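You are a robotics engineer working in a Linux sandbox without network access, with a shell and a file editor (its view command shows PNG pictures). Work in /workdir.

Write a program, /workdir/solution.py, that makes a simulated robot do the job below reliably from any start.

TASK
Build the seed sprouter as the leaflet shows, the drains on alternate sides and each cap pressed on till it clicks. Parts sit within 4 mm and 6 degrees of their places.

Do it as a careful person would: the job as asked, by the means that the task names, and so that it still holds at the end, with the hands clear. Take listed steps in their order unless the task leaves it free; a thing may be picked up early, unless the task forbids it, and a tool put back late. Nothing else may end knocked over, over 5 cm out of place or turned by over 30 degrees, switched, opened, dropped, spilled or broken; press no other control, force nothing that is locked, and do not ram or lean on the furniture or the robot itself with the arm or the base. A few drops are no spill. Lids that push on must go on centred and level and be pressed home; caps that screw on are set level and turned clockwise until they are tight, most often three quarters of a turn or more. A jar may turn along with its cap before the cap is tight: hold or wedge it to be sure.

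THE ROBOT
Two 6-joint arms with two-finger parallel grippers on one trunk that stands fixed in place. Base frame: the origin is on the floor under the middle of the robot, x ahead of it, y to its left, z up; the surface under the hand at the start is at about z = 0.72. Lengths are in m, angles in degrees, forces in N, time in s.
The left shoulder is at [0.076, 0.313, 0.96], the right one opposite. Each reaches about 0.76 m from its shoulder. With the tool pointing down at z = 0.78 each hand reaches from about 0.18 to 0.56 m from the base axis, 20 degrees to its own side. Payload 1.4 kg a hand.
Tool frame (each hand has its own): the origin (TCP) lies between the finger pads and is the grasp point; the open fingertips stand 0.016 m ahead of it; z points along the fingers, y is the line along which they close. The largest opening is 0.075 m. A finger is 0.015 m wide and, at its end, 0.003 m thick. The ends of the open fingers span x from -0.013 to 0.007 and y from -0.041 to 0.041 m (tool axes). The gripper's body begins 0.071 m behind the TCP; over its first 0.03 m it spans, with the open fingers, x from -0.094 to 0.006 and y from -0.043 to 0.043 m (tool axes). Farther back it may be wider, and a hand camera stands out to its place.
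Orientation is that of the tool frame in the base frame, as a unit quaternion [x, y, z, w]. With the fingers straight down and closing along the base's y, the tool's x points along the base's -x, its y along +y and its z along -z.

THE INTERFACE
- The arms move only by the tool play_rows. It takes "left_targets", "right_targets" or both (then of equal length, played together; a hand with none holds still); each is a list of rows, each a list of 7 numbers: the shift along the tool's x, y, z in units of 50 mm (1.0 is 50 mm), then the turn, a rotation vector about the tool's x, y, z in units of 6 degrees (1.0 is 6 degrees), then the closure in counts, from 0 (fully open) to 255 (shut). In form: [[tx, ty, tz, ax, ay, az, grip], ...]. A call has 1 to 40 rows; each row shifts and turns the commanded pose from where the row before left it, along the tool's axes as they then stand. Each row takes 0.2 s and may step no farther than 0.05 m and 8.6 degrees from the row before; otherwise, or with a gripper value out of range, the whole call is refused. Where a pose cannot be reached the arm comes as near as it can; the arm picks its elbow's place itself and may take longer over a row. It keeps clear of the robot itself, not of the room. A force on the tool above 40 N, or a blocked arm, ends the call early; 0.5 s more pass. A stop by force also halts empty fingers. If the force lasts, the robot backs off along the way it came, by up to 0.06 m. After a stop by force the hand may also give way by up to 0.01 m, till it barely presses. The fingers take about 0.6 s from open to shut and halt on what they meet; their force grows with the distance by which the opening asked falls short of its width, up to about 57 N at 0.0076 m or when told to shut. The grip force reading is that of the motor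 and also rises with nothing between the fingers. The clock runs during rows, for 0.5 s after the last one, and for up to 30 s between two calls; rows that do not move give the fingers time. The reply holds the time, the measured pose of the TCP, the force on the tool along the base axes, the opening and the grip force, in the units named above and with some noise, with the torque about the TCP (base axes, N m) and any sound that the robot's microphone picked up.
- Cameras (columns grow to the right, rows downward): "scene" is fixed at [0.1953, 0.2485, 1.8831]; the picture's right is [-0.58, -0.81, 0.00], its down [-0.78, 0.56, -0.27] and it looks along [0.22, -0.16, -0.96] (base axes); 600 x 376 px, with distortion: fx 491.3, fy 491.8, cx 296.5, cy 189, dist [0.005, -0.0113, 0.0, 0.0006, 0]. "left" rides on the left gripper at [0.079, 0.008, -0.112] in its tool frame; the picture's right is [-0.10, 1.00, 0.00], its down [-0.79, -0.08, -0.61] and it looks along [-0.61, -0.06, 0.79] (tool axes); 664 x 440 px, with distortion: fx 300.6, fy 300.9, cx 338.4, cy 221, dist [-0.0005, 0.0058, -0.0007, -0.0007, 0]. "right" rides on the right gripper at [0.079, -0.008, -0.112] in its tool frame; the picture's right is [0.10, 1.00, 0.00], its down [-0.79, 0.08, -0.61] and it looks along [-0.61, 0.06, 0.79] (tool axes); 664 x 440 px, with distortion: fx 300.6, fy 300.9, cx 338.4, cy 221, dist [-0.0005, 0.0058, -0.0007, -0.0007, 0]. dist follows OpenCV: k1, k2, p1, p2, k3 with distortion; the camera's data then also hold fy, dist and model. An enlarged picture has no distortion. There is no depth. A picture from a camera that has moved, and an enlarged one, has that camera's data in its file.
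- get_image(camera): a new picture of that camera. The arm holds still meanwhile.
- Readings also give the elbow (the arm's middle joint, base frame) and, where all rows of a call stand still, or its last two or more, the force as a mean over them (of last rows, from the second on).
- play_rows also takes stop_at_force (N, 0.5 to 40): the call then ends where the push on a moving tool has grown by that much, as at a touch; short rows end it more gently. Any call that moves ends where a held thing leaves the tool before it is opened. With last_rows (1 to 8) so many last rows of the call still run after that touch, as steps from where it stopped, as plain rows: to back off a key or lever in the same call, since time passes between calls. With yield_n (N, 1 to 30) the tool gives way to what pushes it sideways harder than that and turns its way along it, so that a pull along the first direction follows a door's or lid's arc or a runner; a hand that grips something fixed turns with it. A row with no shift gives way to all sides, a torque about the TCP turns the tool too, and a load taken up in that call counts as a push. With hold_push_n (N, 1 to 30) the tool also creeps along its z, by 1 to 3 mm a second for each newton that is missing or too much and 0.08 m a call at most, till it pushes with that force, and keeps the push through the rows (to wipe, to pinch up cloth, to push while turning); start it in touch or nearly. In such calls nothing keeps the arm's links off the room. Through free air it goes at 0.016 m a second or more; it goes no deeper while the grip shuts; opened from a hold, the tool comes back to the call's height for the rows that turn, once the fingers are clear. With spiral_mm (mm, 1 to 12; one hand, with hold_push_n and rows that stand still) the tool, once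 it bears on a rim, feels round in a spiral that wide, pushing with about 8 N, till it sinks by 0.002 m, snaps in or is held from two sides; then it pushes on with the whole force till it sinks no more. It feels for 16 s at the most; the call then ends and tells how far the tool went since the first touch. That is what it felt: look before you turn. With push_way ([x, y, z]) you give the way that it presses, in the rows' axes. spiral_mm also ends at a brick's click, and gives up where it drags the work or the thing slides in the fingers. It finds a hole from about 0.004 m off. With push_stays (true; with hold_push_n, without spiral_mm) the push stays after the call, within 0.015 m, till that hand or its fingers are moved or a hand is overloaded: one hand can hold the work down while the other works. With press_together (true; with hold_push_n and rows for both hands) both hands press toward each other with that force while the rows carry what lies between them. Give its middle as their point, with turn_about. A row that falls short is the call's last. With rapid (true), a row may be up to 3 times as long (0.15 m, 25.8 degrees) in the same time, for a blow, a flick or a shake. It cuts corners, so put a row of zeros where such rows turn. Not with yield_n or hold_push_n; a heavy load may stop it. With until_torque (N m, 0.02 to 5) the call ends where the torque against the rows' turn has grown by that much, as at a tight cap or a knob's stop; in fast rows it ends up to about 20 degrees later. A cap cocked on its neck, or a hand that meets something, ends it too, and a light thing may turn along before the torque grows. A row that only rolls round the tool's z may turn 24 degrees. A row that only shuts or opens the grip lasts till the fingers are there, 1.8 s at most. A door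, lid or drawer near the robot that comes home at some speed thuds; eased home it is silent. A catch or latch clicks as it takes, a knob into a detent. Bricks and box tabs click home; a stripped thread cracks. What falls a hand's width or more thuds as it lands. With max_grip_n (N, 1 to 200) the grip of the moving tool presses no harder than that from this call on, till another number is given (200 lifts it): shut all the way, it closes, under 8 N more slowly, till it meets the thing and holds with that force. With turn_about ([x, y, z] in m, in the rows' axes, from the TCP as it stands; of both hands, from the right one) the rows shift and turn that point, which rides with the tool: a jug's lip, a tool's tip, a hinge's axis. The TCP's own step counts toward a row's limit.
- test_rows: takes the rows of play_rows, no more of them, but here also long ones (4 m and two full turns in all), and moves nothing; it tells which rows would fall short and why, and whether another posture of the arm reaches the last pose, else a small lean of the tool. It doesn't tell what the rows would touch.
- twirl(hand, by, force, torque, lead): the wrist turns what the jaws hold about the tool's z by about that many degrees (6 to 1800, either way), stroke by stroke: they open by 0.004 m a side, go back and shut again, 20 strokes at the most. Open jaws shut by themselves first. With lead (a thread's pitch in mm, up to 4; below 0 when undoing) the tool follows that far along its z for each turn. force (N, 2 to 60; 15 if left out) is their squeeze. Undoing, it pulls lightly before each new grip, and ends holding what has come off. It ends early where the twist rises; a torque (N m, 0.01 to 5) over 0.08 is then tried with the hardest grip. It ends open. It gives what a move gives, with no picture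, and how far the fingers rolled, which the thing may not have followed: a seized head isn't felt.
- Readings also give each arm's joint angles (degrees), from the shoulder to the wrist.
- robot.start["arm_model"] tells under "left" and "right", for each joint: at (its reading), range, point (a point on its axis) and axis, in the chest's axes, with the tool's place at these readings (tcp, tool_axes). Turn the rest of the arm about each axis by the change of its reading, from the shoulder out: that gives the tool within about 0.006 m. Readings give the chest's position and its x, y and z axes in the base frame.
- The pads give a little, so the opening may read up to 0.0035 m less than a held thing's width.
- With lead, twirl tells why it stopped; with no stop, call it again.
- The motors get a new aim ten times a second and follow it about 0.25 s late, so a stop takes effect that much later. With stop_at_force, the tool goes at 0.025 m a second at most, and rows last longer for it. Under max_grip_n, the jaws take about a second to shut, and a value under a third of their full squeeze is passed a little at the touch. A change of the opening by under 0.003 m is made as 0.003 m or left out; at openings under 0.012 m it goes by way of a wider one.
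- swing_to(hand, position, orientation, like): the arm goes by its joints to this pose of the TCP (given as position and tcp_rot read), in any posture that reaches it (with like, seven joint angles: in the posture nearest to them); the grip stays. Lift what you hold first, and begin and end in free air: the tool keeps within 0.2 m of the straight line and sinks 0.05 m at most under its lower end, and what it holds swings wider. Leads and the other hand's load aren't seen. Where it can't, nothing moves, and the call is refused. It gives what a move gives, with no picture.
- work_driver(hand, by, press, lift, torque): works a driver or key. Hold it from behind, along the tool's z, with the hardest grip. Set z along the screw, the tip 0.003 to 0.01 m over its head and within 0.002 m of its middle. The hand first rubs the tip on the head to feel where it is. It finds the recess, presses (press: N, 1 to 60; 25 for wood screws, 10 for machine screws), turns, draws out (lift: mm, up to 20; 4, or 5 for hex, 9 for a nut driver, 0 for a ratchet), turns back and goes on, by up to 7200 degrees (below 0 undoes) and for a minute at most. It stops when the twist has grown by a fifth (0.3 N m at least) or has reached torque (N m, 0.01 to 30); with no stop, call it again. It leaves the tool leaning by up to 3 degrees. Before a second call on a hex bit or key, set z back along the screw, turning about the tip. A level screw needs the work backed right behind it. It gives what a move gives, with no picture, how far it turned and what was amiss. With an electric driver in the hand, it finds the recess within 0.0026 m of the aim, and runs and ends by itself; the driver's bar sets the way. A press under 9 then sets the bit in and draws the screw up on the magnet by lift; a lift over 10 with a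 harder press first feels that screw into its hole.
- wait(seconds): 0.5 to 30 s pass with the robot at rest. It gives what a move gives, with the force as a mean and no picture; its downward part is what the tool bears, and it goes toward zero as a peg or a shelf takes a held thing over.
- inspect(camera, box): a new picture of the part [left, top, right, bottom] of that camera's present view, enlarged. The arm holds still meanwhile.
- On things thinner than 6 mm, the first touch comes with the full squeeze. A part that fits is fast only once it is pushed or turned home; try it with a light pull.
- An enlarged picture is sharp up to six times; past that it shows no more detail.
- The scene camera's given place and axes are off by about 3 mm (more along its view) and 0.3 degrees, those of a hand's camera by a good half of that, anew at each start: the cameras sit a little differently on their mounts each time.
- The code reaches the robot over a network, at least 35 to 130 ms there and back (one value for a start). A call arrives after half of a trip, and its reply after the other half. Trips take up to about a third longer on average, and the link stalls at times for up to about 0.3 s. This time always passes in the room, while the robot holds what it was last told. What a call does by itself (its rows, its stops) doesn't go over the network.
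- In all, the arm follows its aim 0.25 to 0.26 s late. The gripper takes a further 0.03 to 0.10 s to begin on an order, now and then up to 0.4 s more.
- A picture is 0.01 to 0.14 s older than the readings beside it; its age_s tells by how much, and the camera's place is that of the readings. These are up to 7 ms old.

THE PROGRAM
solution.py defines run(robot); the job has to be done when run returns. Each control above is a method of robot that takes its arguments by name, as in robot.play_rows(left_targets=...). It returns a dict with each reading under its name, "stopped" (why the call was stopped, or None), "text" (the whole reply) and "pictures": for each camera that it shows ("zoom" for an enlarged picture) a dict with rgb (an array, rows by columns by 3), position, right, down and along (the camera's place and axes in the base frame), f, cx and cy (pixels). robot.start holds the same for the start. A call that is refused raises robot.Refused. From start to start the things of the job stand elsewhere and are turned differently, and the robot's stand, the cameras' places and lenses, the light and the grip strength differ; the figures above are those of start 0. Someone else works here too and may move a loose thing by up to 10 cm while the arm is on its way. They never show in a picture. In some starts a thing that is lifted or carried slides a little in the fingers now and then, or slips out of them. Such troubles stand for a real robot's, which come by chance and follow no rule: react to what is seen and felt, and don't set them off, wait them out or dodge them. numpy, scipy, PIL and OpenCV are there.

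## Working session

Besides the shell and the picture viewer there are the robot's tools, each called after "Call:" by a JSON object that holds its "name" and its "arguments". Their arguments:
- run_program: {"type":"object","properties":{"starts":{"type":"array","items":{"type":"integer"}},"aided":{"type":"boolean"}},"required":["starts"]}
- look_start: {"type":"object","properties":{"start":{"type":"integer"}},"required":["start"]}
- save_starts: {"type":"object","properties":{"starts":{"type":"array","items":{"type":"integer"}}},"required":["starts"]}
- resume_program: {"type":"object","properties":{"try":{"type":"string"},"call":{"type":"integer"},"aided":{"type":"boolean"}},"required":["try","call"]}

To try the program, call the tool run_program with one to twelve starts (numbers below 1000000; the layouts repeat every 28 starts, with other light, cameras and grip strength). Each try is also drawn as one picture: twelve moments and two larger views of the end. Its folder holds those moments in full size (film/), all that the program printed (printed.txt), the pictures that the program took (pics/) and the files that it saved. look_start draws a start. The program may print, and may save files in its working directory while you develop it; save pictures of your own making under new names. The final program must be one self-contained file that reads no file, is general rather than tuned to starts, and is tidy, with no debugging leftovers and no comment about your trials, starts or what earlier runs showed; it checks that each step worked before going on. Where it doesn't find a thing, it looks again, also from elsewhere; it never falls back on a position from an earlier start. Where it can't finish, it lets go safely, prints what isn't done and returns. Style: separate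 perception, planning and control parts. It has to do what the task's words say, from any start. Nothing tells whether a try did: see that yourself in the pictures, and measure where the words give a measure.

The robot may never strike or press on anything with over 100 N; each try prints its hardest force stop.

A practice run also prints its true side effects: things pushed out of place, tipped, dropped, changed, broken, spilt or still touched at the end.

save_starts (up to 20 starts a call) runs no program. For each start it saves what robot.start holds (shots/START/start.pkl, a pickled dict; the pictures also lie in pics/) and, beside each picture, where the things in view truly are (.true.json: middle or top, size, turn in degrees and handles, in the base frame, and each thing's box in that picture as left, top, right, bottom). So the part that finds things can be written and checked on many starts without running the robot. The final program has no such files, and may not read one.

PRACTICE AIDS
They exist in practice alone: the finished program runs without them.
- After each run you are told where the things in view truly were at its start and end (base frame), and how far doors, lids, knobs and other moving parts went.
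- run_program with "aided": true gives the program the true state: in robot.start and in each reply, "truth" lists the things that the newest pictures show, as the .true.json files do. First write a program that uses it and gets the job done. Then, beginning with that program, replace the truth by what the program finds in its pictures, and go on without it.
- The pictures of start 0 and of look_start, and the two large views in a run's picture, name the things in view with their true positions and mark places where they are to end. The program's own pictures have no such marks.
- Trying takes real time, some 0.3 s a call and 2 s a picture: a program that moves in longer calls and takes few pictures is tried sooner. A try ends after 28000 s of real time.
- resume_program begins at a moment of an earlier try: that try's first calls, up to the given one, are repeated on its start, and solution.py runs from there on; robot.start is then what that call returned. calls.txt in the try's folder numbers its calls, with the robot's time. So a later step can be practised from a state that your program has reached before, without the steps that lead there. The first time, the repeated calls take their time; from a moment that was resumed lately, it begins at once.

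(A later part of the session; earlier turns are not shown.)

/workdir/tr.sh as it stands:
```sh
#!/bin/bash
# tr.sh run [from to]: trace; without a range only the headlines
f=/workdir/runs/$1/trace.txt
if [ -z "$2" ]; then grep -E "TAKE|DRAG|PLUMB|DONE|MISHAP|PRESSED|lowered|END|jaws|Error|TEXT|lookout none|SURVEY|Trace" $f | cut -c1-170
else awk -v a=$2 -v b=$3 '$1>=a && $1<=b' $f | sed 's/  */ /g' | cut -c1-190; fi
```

View /workdir/runs/022_start66/film.png

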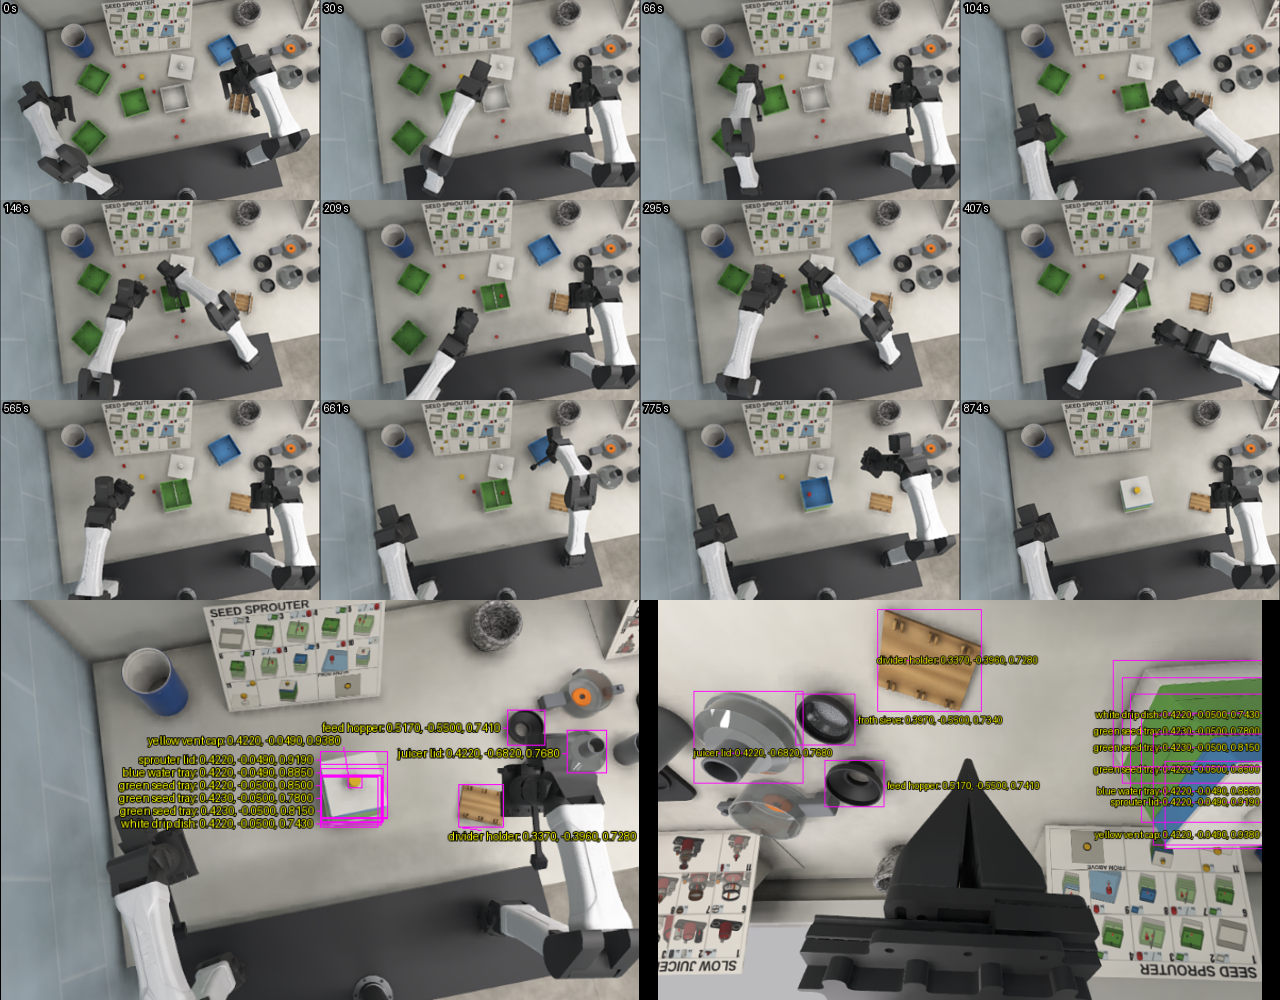

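```bash
cd /workdir && ./tr.sh 022_start56 138 175 | grep -v "loosen"; echo; ./tr.sh 022_start60 434 448 | grep -v loosen
```

```text
 138 139.7 play r 5 d=9.7 g255 (415.4 62.8 106.5) F [-2.6, -2.6, 0.3] o=1.8 
 139 141.5 play r 6 d=1.1 g255 (414.0 63.1 105.2) F [2.5, 0.9, -0.1] o=1.8 
 140 141.5 fit r x1.5 seed tray n143 m0.92 0.90 r0.84 s0.89 [-0.2 0.5 0.2|-0.1 -0.0 0.1] sd [0.8 0.8 0.8|0.4 0.3 0.3]
 140 141.5 fit r x1.5 seed tray n143 m0.92 0.90 r0.84 s0.89 [-0.2 0.5 0.2|-0.1 -0.0 0.1] sd [4.3 4.3 0.8|0.4 0.4 2.8]
 141 141.5 fit l x3.0 seed tray n145 m0.91 0.90 r0.86 s0.90 [0.0 0.2 0.1|0.0 0.0 -0.0] sd [0.7 0.7 0.6|0.3 0.3 0.3]
 141 141.5 fit l x3.0 seed tray n145 m0.91 0.90 r0.86 s0.90 [0.0 0.2 0.1|0.0 0.0 -0.0] sd [4.3 4.3 0.7|0.3 0.3 2.8]
 141 141.5 fit l x3.0 divider n67 m0.88 0.78 r0.00 s0.85 [0.1 -0.2 0.0|-1.0 0.1 -0.0] sd [0.6 0.7 0.7|0.6 0.4 0.4]
 141 141.5 fit l x3.0 divider n67 m0.68 0.41 r0.00 s0.59 [-1.6 -0.4 0.0|-1.3 2.6 0.1] sd [4.2 0.8 4.3|0.8 7.0 0.7]
 141 141.5 fit l x3.0 divider n69 m0.77 0.45 r0.00 s0.66 [-2.4 -0.5 -0.1|-1.3 1.8 0.0] sd [4.2 0.8 4.3|0.8 7.0 0.7]
 141 141.5 fit l x3.0 divider n67 m0.89 0.83 r0.00 s0.87 [-7.6 -0.3 0.1|-1.4 1.0 -0.1] sd [4.2 0.8 4.3|0.8 7.0 0.7]
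 141 141.5 fit l x3.0 divider n67 m0.89 0.83 r0.00 s0.87 [0.1 -0.3 0.1|-1.4 0.2 -0.1] sd [4.2 0.8 4.3|0.8 7.0 0.7]
 141 141.5 fit l x3.0 divider n67 m0.89 0.82 r0.00 s0.87 [7.7 -0.3 0.1|-1.4 -0.7 -0.1] sd [4.2 0.8 4.3|0.8 7.0 0.7]
 141 141.5 fit l x3.0 divider n67 m0.78 0.50 r0.00 s0.69 [0.1 -0.3 0.1|-1.4 -1.7 -0.0] sd [4.2 0.8 4.3|0.8 7.0 0.7]
 141 141.5 fit l x3.0 divider n67 m0.74 0.47 r0.00 s0.65 [-2.4 -0.2 0.2|-1.4 -2.7 -0.1] sd [4.2 0.8 4.3|0.8 7.0 0.7]
 141 141.5 LOWER from [-0.3 -0.1 24.4|-0.2 -0.0 -0.0] in hand (3,-0,-696.4 y80.5 t169.7)
 141 141.5 inch [-0. -0. -5.] lag 0.0
 142 143.2 play r 2 d=5.0 g255 (415.1 63.0 102.1) F [1.3, 0.7, 1.5] o=1.8 
 142 143.2 inch [-0. -0. -5.] lag 1.7
 143 144.2 play r 2 d=5.0 g255 (413.4 62.6 97.1) F [0.8, 0.4, 1.6] o=1.8 
 143 144.2 inch [-0. -0. -5.] lag 1.7
 144 145.1 play r 2 d=5.0 g255 (412.8 61.9 91.1) F [2.2, 1.7, 0.6] o=1.8 
 144 145.1 inch [-0. -0. -5.] lag 0.7
 145 146.1 play r 2 d=5.0 g255 (413.0 62.9 86.9) F [-1.9, -2.7, 0.2] o=1.8 
 145 146.1 inch [-0. -0. -5.] lag 1.5
 146 147.1 play r 2 d=5.0 g255 (413.3 63.1 81.8) F [0.0, 0.1, 1.2] o=1.8 
 146 147.1 lowered [-0.8 0.0 0.8|-0.0 0.0 -0.1] lag 1.4
 147 147.1 fit r x1.4 seed tray n136 m0.92 0.90 r0.75 s0.87 [-0.6 -0.0 -0.5|-0.1 0.0 0.1] sd [1.0 1.0 1.0|0.4 0.4 0.4]
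 147 147.1 fit r x1.4 seed tray n136 m0.92 0.90 r0.75 s0.87 [-0.6 -0.0 -0.5|-0.1 0.0 0.1] sd [4.4 4.4 1.0|0.4 0.4 2.9]
 148 147.1 fit l x3.1 seed tray n137 m0.92 0.85 r0.54 s0.81 [-0.3 0.0 0.1|0.0 0.0 0.1] sd [0.7 0.7 0.6|0.3 0.3 0.3]
 148 147.1 fit l x3.1 seed tray n137 m0.92 0.85 r0.55 s0.81 [-0.3 -0.0 0.1|0.0 0.0 0.1] sd [4.3 4.3 0.7|0.3 0.3 2.8]
 148 147.1 fit l x3.1 divider n69 m0.91 0.68 r0.00 s0.83 [-0.3 -0.4 -0.1|-0.9 0.1 -0.1] sd [0.7 0.7 0.7|0.6 0.4 0.4]
 148 147.1 fit l x3.1 divider n65 m0.79 0.40 r0.00 s0.66 [-2.2 -0.6 -0.1|-1.2 2.8 -0.0] sd [4.2 0.8 4.3|0.8 7.0 0.7]
 148 147.1 fit l x3.1 divider n63 m0.94 0.52 r0.00 s0.80 [-4.8 -0.5 -0.0|-1.3 1.8 0.1] sd [4.2 0.8 4.3|0.8 7.0 0.7]
 148 147.1 fit l x3.1 divider n67 m0.91 0.60 r0.00 s0.80 [-0.3 -0.5 -0.0|-1.3 1.0 -0.0] sd [4.2 0.8 4.3|0.8 7.0 0.7]
 148 147.1 fit l x3.1 divider n69 m0.92 0.77 r0.00 s0.87 [-0.4 -0.6 -0.2|-1.3 0.2 -0.2] sd [4.2 0.8 4.3|0.8 7.0 0.7]
 148 147.1 fit l x3.1 divider n65 m0.93 0.64 r0.00 s0.84 [3.5 -0.7 -0.3|-1.2 -0.5 -0.3] sd [4.2 0.8 4.3|0.8 7.0 0.7]
 148 147.1 fit l x3.1 divider n65 m0.85 0.47 r0.00 s0.72 [1.9 -0.5 -0.0|-1.3 -1.7 -0.1] sd [4.2 0.8 4.3|0.8 7.0 0.7]
 148 147.1 fit l x3.1 divider n65 m0.74 0.38 r0.00 s0.62 [-0.5 -0.4 0.0|-1.3 -2.5 -0.1] sd [4.2 0.8 4.3|0.8 7.0 0.7]
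 148 147.1 let go at [-0.6 -0.4 1.2|-0.2 -0.1 -0.1]
 149 149.1 play r 2 d=0.0 g207 (414.0 63.6 81.9) F [-3.3, -3.3, -0.1] o=14.0 
 150 151.1 play r 7 d=61.5 g207 (414.9 65.8 143.6) F [-3.6, -3.4, -1.5] o=14.0 
 151 151.1 fit l x3.0 seed tray n162 m0.94 0.77 r0.55 s0.80 [0.0 0.0 0.1|-0.0 -0.0 0.1] sd [0.7 0.7 0.6|0.3 0.3 0.3]
 151 151.1 fit l x3.0 seed tray n162 m0.93 0.78 r0.55 s0.80 [0.0 0.0 0.1|-0.0 -0.0 0.1] sd [4.3 4.3 0.6|0.3 0.3 2.8]
 152 151.1 fit l x5.3 divider n88 m0.96 0.69 r0.00 s0.87 [-0.2 1.0 -1.0|-0.4 0.3 -0.0] sd [1.5 1.6 1.6|1.5 1.5 1.5]
 152 151.1 fit l x5.3 divider n76 m0.98 0.59 r0.00 s0.85 [0.3 0.6 -0.5|-3.2 -0.2 0.4] sd [4.0 3.2 3.2|3.2 3.2 3.2]
 152 151.1 fit l x5.3 divider n86 m0.98 0.88 r0.00 s0.94 [-7.0 0.5 -0.5|-3.3 0.3 -0.1] sd [4.0 3.2 3.2|3.2 3.2 3.2]
 152 151.1 fit l x5.3 divider n86 m0.98 0.92 r0.00 s0.96 [-0.5 0.5 -0.4|-3.2 0.0 0.2] sd [4.0 3.2 3.2|3.2 3.2 3.2]
 152 151.1 fit l x5.3 divider n88 m1.00 0.98 r0.00 s0.99 [0.4 0.4 -0.5|-3.3 0.2 0.1] sd [4.0 3.2 3.2|3.2 3.2 3.2]
 152 151.1 fit l x5.3 divider n88 m0.98 0.89 r0.00 s0.95 [3.3 -0.0 -1.0|-3.2 0.7 -0.4] sd [4.0 3.2 3.2|3.2 3.2 3.2]
 152 151.1 fit l x5.3 divider n82 m0.95 0.75 r0.00 s0.88 [-1.5 0.3 -0.6|-3.2 0.2 0.1] sd [4.0 3.2 3.2|3.2 3.2 3.2]
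 152 151.1 fit l x5.3 divider n76 m0.95 0.69 r0.00 s0.86 [-2.0 0.2 -0.6|-3.2 0.1 0.2] sd [4.0 3.2 3.2|3.2 3.2 3.2]
 153 151.1 fit r x2.0 divider n75 m0.81 0.54 r0.00 s0.72 [0.1 -0.7 -1.4|0.6 -0.3 0.3] sd [1.8 2.4 2.4|1.2 2.0 2.0]
 153 151.1 fit r x2.0 divider n65 m0.82 0.81 r0.00 s0.81 [2.0 1.1 -2.3|4.9 -0.2 -0.1] sd [4.0 3.7 3.7|3.1 3.4 3.5]
 153 151.1 fit r x2.0 divider n67 m0.83 0.83 r0.00 s0.83 [1.1 1.0 -3.2|4.9 -0.6 -0.1] sd [4.0 3.7 3.7|3.1 3.4 3.5]
 153 151.1 fit r x2.0 divider n73 m0.85 0.00 r0.00 s0.85 [0.1 -0.8 -3.6|0.1 -1.2 -0.1] sd [4.0 3.7 3.7|3.1 3.4 3.5]
 153 151.1 fit r x2.0 divider n75 m0.85 0.00 r0.00 s0.85 [0.6 -0.9 -2.9|0.1 -1.5 0.1] sd [4.0 3.7 3.7|3.1 3.4 3.5]
 153 151.1 fit r x2.0 divider n73 m0.80 0.96 r0.00 s0.86 [1.5 0.7 -1.6|4.3 -2.0 0.3] sd [4.0 3.7 3.7|3.1 3.4 3.5]
 153 151.1 fit r x2.0 divider n69 m0.89 0.39 r0.00 s0.73 [0.1 0.1 -4.1|2.9 0.0 0.2] sd [4.0 3.7 3.7|3.1 3.4 3.5]
 153 151.1 fit r x2.0 divider n67 m0.86 0.68 r0.00 s0.80 [4.5 0.7 -1.7|4.8 -1.4 0.3] sd [4.0 3.7 3.7|3.1 3.4 3.5]
 153 151.1 MISHAP the divider does not sit right
 153 151.1 TAKE divider (416,50,49.5 y90.6 t0.3) left lean 0 cost 1.1 
 154 156.5 play r 18 d=453.7 g207 (287.0 -342.2 271.3) F [2.3, -0.2, 1.6] o=14.0 
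 155 157.7 play l 2 d=0.0 g194 (438.1 228.4 296.8) F [2.2, -0.3, 1.3] o=18.0 
 156 160.9 play l 13 d=233.8 g194 (415.8 42.9 149.8) F [-1.9, 2.5, -1.0] o=18.0 
 157 160.9 fit l x1.9 divider n86 m0.77 0.65 r0.00 s0.73 [-3.1 -0.8 2.0|-1.6 0.7 -0.3] sd [5.0 2.9 3.7|1.5 3.2 0.8]
 157 160.9 fit l x1.9 divider n80 m0.71 0.65 r0.00 s0.69 [-3.6 -1.1 3.2|-1.5 0.9 -0.3] sd [4.6 5.2 3.7|1.5 3.2 2.9]
 157 160.9 fit l x1.9 divider n84 m0.76 0.80 r0.00 s0.77 [-3.7 -0.9 4.7|-1.7 0.4 -0.3] sd [4.6 5.2 3.7|1.5 3.2 2.9]
 157 160.9 fit l x1.9 divider n88 m0.78 0.78 r0.00 s0.78 [-1.4 -0.8 4.5|-1.5 0.4 -0.3] sd [4.6 5.2 3.7|1.5 3.2 2.9]
 157 160.9 fit l x1.9 divider n86 m0.80 0.66 r0.00 s0.76 [-3.2 -0.7 4.6|-1.7 0.4 -0.3] sd [4.6 5.2 3.7|1.5 3.2 2.9]
 157 160.9 fit l x1.9 divider n86 m0.80 0.65 r0.00 s0.75 [5.0 -0.6 4.3|-1.7 0.8 -0.3] sd [4.6 5.2 3.7|1.5 3.2 2.9]
 157 160.9 fit l x1.9 divider n84 m0.74 0.74 r0.00 s0.74 [-0.3 -0.5 4.7|-1.8 -0.6 -0.2] sd [4.6 5.2 3.7|1.5 3.2 2.9]
 157 160.9 fit l x1.9 divider n74 m0.72 0.73 r0.00 s0.73 [-4.3 -0.6 2.6|-1.8 -0.7 -0.1] sd [4.6 5.2 3.7|1.5 3.2 2.9]
 158 160.9 fit s x5.3 siphon cap n87 m0.73 0.00 r0.00 s0.73 [-0.1 0.0 0.1|-0.1 0.1 -0.0] sd [0.6 0.7 1.1|0.3 0.3 0.4]
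 158 160.9 fit s x5.3 siphon cap n87 m0.73 0.00 r0.00 s0.73 [-0.1 0.1 0.1|-0.1 0.1 -0.0] sd [4.3 4.3 1.1|0.3 0.3 0.4]
 159 160.9 fit l x6.0 siphon cap n87 m0.86 0.00 r0.00 s0.86 [0.4 0.6 -0.3|0.2 0.1 0.0] sd [2.4 2.0 2.4|0.6 0.6 0.5]
 159 160.9 fit l x6.0 siphon cap n87 m0.86 0.00 r0.00 s0.86 [0.5 0.7 -0.5|0.2 0.2 -0.0] sd [4.9 4.7 2.4|0.6 0.6 0.6]
 160 160.9 fit r x6.0 siphon cap n60 m0.91 0.00 r0.00 s0.91 [-0.9 0.6 -0.3|0.0 0.1 0.1] sd [5.1 4.4 5.2|0.6 0.6 0.7]
 161 160.9 fit l x2.1 water tray n111 m0.96 0.78 r0.76 s0.87 [0.1 -0.3 -0.0|0.2 -0.1 0.1] sd [2.1 1.2 2.3|0.5 0.5 0.4]
 161 160.9 fit l x2.1 water tray n111 m0.96 0.78 r0.76 s0.87 [0.1 -0.3 -0.0|0.2 -0.1 0.1] sd [4.7 4.4 2.3|0.5 0.5 2.9]
 162 164.0 play l 7 d=39.4 g194 (414.2 44.2 112.3) F [0.6, -0.1, 1.0] o=18.0 
 163 164.0 fit l x1.7 divider n86 m0.92 0.68 r0.00 s0.84 [-0.9 0.4 0.9|0.5 1.0 -0.1] sd [1.5 1.3 2.5|1.0 1.8 0.5]
 163 164.0 fit l x1.7 divider n80 m0.94 0.68 r0.00 s0.85 [-3.5 0.4 1.2|0.6 1.0 -0.1] sd [4.2 4.4 2.6|1.0 1.8 2.9]
 163 164.0 fit l x1.7 divider n84 m0.94 0.79 r0.00 s0.89 [0.0 0.5 2.0|0.5 0.8 -0.0] sd [4.2 4.4 2.6|1.0 1.8 2.9]
 163 164.0 fit l x1.7 divider n88 m0.95 0.97 r0.00 s0.96 [-1.4 0.4 1.5|0.5 1.2 -0.1] sd [4.2 4.4 2.6|1.0 1.8 2.9]
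 163 164.0 fit l x1.7 divider n86 m0.95 0.65 r0.00 s0.85 [1.7 0.4 1.1|0.5 0.7 -0.1] sd [4.2 4.4 2.6|1.0 1.8 2.9]
 163 164.0 fit l x1.7 divider n86 m0.93 0.69 r0.00 s0.85 [6.6 0.4 0.9|0.5 1.1 -0.1] sd [4.2 4.4 2.6|1.0 1.8 2.9]
 163 164.0 fit l x1.7 divider n81 m0.86 0.76 r0.00 s0.83 [-0.7 0.5 1.5|0.6 0.4 -0.0] sd [4.2 4.4 2.6|1.0 1.8 2.9]
 163 164.0 fit l x1.7 divider n74 m0.86 0.78 r0.00 s0.84 [-1.7 0.4 1.2|0.6 0.3 -0.0] sd [4.2 4.4 2.6|1.0 1.8 2.9]
 164 166.2 play l 6 d=6.5 g194 (420.3 44.8 110.1) F [0.2, -0.7, 0.9] o=18.0 
 165 166.2 fit l x1.7 divider n88 m0.95 0.91 r0.00 s0.94 [-0.5 1.1 1.8|0.2 0.9 -0.0] sd [1.6 0.9 2.4|0.8 1.6 0.4]
 165 166.2 vague divider 1.7
 166 168.1 play l 6 d=28.7 g194 (421.4 42.6 82.8) F [-0.4, 0.1, 0.9] o=18.0 
 167 169.8 play l 6 d=2.6 g194 (420.3 44.8 79.0) F [-0.3, -0.9, 0.7] o=18.0 
 168 169.8 fit l x1.5 divider n88 m0.95 0.85 r0.00 s0.91 [-0.5 0.2 1.3|0.0 0.8 -0.1] sd [1.6 1.1 2.4|0.7 1.5 0.4]
 169 171.2 play l 2 d=0.0 g255 (420.6 44.3 78.9) F [0.8, -1.0, 1.8] o=1.8 
 170 173.3 play l 8 d=70.0 g255 (420.6 44.1 145.2) F [0.2, -0.4, -1.0] o=1.8 
 171 173.3 fit l x2.3 divider n32 m0.98 0.95 r0.00 s0.97 [0.1 0.1 -0.1|-0.1 -0.8 -0.0] sd [1.9 0.8 2.6|0.8 2.0 0.8]
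 171 173.3 held off plan [0.2 0.0 -2.2|0.0 -0.3 0.1]
 171 173.3 INSTALL divider on (420,50,39.1 y-89.9 t0.0)
 172 173.3 fit l x2.3 divider n32 m0.98 0.92 r0.00 s0.96 [0.1 0.0 0.2|-0.1 -0.4 0.0] sd [0.9 0.6 2.3|0.7 1.5 0.5]
 172 173.3 lookout [ -76. -269. 206.]
 173 176.3 play r 2 d=0.0 g255 (287.0 -342.5 270.9) F [-0.3, 0.3, 0.2] o=0.0 
 174 179.8 play r 14 d=285.3 g255 (424.6 -111.3 237.7) F [-1.4, 0.4, 0.5] o=0.0 
 175 179.8 fit r x2.9 seed tray n176 m0.93 0.84 r0.92 s0.91 [-0.2 1.0 -0.3|0.2 0.1 -0.1] sd [3.2 2.8 2.7|0.6 0.6 0.6]
 175 179.8 bring to 60.0 from [-0.1 -0.7 67.9|-0.7 -0.0 -0.3]

 434 461.5 fit l x3.0 seed tray n148 m0.92 0.78 r0.82 s0.86 [0.0 0.0 -0.0|-0.0 0.0 -0.0] sd [0.4 0.5 0.4|0.2 0.3 0.2]
 434 461.5 fit l x3.0 seed tray n148 m0.92 0.78 r0.82 s0.86 [0.0 0.0 -0.0|-0.0 0.0 -0.0] sd [4.3 4.3 0.5|0.3 0.3 2.8]
 434 461.5 fit l x3.0 divider n67 m0.82 0.55 r0.00 s0.73 [0.1 0.2 0.3|0.4 -0.1 0.2] sd [0.5 0.6 0.6|0.6 0.4 0.4]
 434 461.5 fit l x3.0 divider n67 m0.49 0.29 r0.00 s0.42 [-1.8 -0.4 1.5|-0.3 3.7 -0.2] sd [4.3 0.8 4.5|0.9 7.0 0.7]
 434 461.5 fit l x3.0 divider n67 m0.52 0.37 r0.00 s0.47 [-0.6 -0.3 1.8|-0.6 1.0 -0.0] sd [4.3 0.8 4.5|0.9 7.0 0.7]
 434 461.5 fit l x3.0 divider n66 m0.65 0.61 r0.00 s0.64 [-7.4 0.1 1.5|-0.4 -0.1 0.1] sd [4.3 0.8 4.5|0.9 7.0 0.7]
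 434 461.5 fit l x3.0 divider n66 m0.67 0.66 r0.00 s0.67 [0.2 -0.6 1.0|-2.1 -0.3 0.3] sd [4.3 0.8 4.5|0.9 7.0 0.7]
 434 461.5 fit l x3.0 divider n67 m0.67 0.56 r0.00 s0.63 [1.4 -0.4 0.7|-0.5 -1.5 -0.4] sd [4.3 0.8 4.5|0.9 7.0 0.7]
 434 461.5 fit l x3.0 divider n65 m0.51 0.68 r0.00 s0.57 [4.5 0.0 1.4|-0.1 -1.9 0.2] sd [4.3 0.8 4.5|0.9 7.0 0.7]
 434 461.5 fit l x3.0 divider n65 m0.47 0.64 r0.00 s0.53 [1.2 -0.1 1.2|-0.1 -2.7 0.1] sd [4.3 0.8 4.5|0.9 7.0 0.7]
 434 461.5 LOWER from [0.1 0.1 25.3|0.1 -0.4 0.1] in hand (14,0,-697.8 y104.9 t170.2)
 434 461.5 inch [-0. -0. -5.] lag 0.0
 435 463.2 play r 2 d=5.0 g255 (431.9 -51.0 169.6) F [2.4, 0.5, 1.1] o=1.9 
 435 463.2 inch [-0. -0. -5.] lag 2.0
 436 464.1 play r 2 d=5.0 g255 (432.1 -50.9 164.3) F [2.0, 1.6, 1.0] o=1.9 
 436 464.1 inch [-0. -0. -5.] lag 1.7
 437 465.1 play r 2 d=5.0 g255 (431.9 -51.4 160.0) F [-1.0, -0.4, 1.8] o=1.9 
 437 465.1 inch [-0. -0. -5.] lag 2.4
 438 466.0 play r 2 d=5.0 g255 (431.8 -50.8 154.6) F [0.8, 0.6, 0.8] o=1.9 
 438 466.0 inch [-0. -0. -5.] lag 2.0
 439 467.0 play r 2 d=5.0 g255 (431.9 -51.0 149.9) F [-0.4, -0.3, 0.6] o=1.9 
 439 467.0 inch [-0. -0. -3.2] lag 2.3
 440 467.9 play r 2 d=3.2 g255 (431.6 -51.3 146.7) F [-0.1, 0.2, 0.5] o=1.9 
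 440 467.9 lowered [-0.0 -0.4 -0.5|0.1 -0.3 -0.0] lag 2.3
 441 467.9 fit r x1.2 seed tray n136 m0.91 0.86 r0.74 s0.86 [0.4 -0.3 -0.1|-0.1 0.0 -0.1] sd [1.1 1.1 1.1|0.4 0.4 0.4]
 441 467.9 fit r x1.2 seed tray n136 m0.91 0.86 r0.74 s0.86 [0.4 -0.3 -0.1|-0.1 0.0 -0.1] sd [4.4 4.4 1.1|0.4 0.4 2.9]
 442 467.9 fit l x3.0 seed tray n144 m0.90 0.76 r0.44 s0.75 [0.1 -0.1 -0.0|-0.1 -0.0 -0.1] sd [0.4 0.4 0.4|0.2 0.2 0.2]
 442 467.9 fit l x3.0 seed tray n144 m0.90 0.76 r0.44 s0.75 [0.1 -0.1 -0.0|-0.1 -0.0 -0.1] sd [4.3 4.3 0.5|0.3 0.3 2.8]
 442 467.9 fit l x3.0 divider n64 m0.77 0.53 r0.00 s0.69 [0.3 0.2 -0.3|0.4 0.0 0.0] sd [0.6 0.6 0.6|0.6 0.4 0.4]
 442 467.9 fit l x3.0 divider n59 m0.72 0.30 r0.00 s0.58 [-3.6 -0.0 0.8|-0.4 3.0 -0.3] sd [4.3 0.8 4.5|0.9 7.0 0.7]
 442 467.9 fit l x3.0 divider n61 m0.76 0.30 r0.00 s0.61 [-4.8 0.1 0.6|-0.4 1.9 -0.1] sd [4.3 0.8 4.5|0.9 7.0 0.7]
 442 467.9 fit l x3.0 divider n63 m0.76 0.38 r0.00 s0.63 [0.2 0.1 0.5|-0.4 1.0 -0.1] sd [4.3 0.8 4.5|0.9 7.0 0.7]
 442 467.9 fit l x3.0 divider n67 m0.77 0.43 r0.00 s0.66 [0.2 -0.0 0.2|-0.5 0.2 -0.2] sd [4.3 0.8 4.5|0.9 7.0 0.7]
 442 467.9 fit l x3.0 divider n63 m0.77 0.59 r0.00 s0.71 [1.2 -0.1 -0.1|-0.3 -0.9 0.0] sd [4.3 0.8 4.5|0.9 7.0 0.7]
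 442 467.9 fit l x3.0 divider n63 m0.72 0.72 r0.00 s0.72 [8.8 -0.1 -0.6|-0.1 -1.7 0.2] sd [4.3 0.8 4.5|0.9 7.0 0.7]
 442 467.9 fit l x3.0 divider n65 m0.64 0.32 r0.00 s0.53 [0.7 0.0 -0.4|-0.4 -2.6 0.0] sd [4.3 0.8 4.5|0.9 7.0 0.7]
 442 467.9 let go at [-0.1 -0.3 -0.5|0.2 -0.4 0.1]
 443 469.7 play r 2 d=0.0 g207 (433.0 -51.3 146.4) F [-3.5, -2.0, 0.3] o=13.9 
 444 471.7 play r 7 d=62.0 g207 (434.5 -51.3 204.8) F [-2.4, -2.7, -2.1] o=13.9 
 445 471.7 fit l x3.0 seed tray n168 m0.93 0.75 r0.44 s0.76 [0.0 -0.1 0.0|-0.1 0.0 -0.1] sd [0.4 0.4 0.4|0.2 0.2 0.2]
 445 471.7 fit l x3.0 seed tray n168 m0.93 0.76 r0.44 s0.76 [0.0 -0.1 0.0|-0.1 0.0 -0.1] sd [4.3 4.3 0.5|0.3 0.3 2.8]
 446 471.7 fit l x4.4 divider n88 m0.85 0.68 r0.00 s0.79 [-0.3 0.1 0.3|-1.1 0.8 -0.9] sd [1.5 1.5 1.5|1.5 1.5 1.5]
 446 471.7 fit l x4.4 divider n76 m0.94 0.63 r0.00 s0.84 [-2.2 0.5 1.5|-4.7 1.2 -1.4] sd [4.0 3.2 3.2|3.2 3.2 3.2]
 446 471.7 fit l x4.4 divider n80 m0.94 0.64 r0.00 s0.84 [0.2 0.8 1.7|-4.6 -0.0 0.3] sd [4.0 3.2 3.2|3.2 3.2 3.2]
 446 471.7 fit l x4.4 divider n84 m0.95 0.74 r0.00 s0.88 [0.3 0.8 1.8|-4.7 0.2 0.0] sd [4.0 3.2 3.2|3.2 3.2 3.2]
 446 471.7 fit l x4.4 divider n88 m0.95 0.87 r0.00 s0.92 [-0.7 -0.3 1.0|-4.4 1.4 -1.6] sd [4.0 3.2 3.2|3.2 3.2 3.2]
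 446 471.7 fit l x4.4 divider n84 m0.94 0.90 r0.00 s0.93 [0.7 -1.0 0.5|-4.3 -0.2 0.5] sd [4.0 3.2 3.2|3.2 3.2 3.2]
 446 471.7 fit l x4.4 divider n84 m0.94 0.72 r0.00 s0.87 [1.7 0.9 2.0|-4.8 -0.2 0.4] sd [4.0 3.2 3.2|3.2 3.2 3.2]
 446 471.7 fit l x4.4 divider n76 m0.94 0.71 r0.00 s0.86 [0.6 0.7 1.9|-4.7 0.2 -0.0] sd [4.0 3.2 3.2|3.2 3.2 3.2]
 447 471.7 fit r x2.1 divider n78 m0.92 0.90 r0.00 s0.91 [-0.8 0.5 0.3|3.0 0.6 -0.8] sd [1.7 2.4 2.0|1.5 1.2 1.6]
 447 471.7 MISHAP the divider does not sit right
 447 471.7 TAKE divider (416,-50,119.8 y90.5 t1.4) right lean 10 cost 2.3 
 448 475.7 play l 13 d=269.8 g255 (289.8 336.9 268.3) F [2.9, -0.5, 1.7] o=0.0 
```

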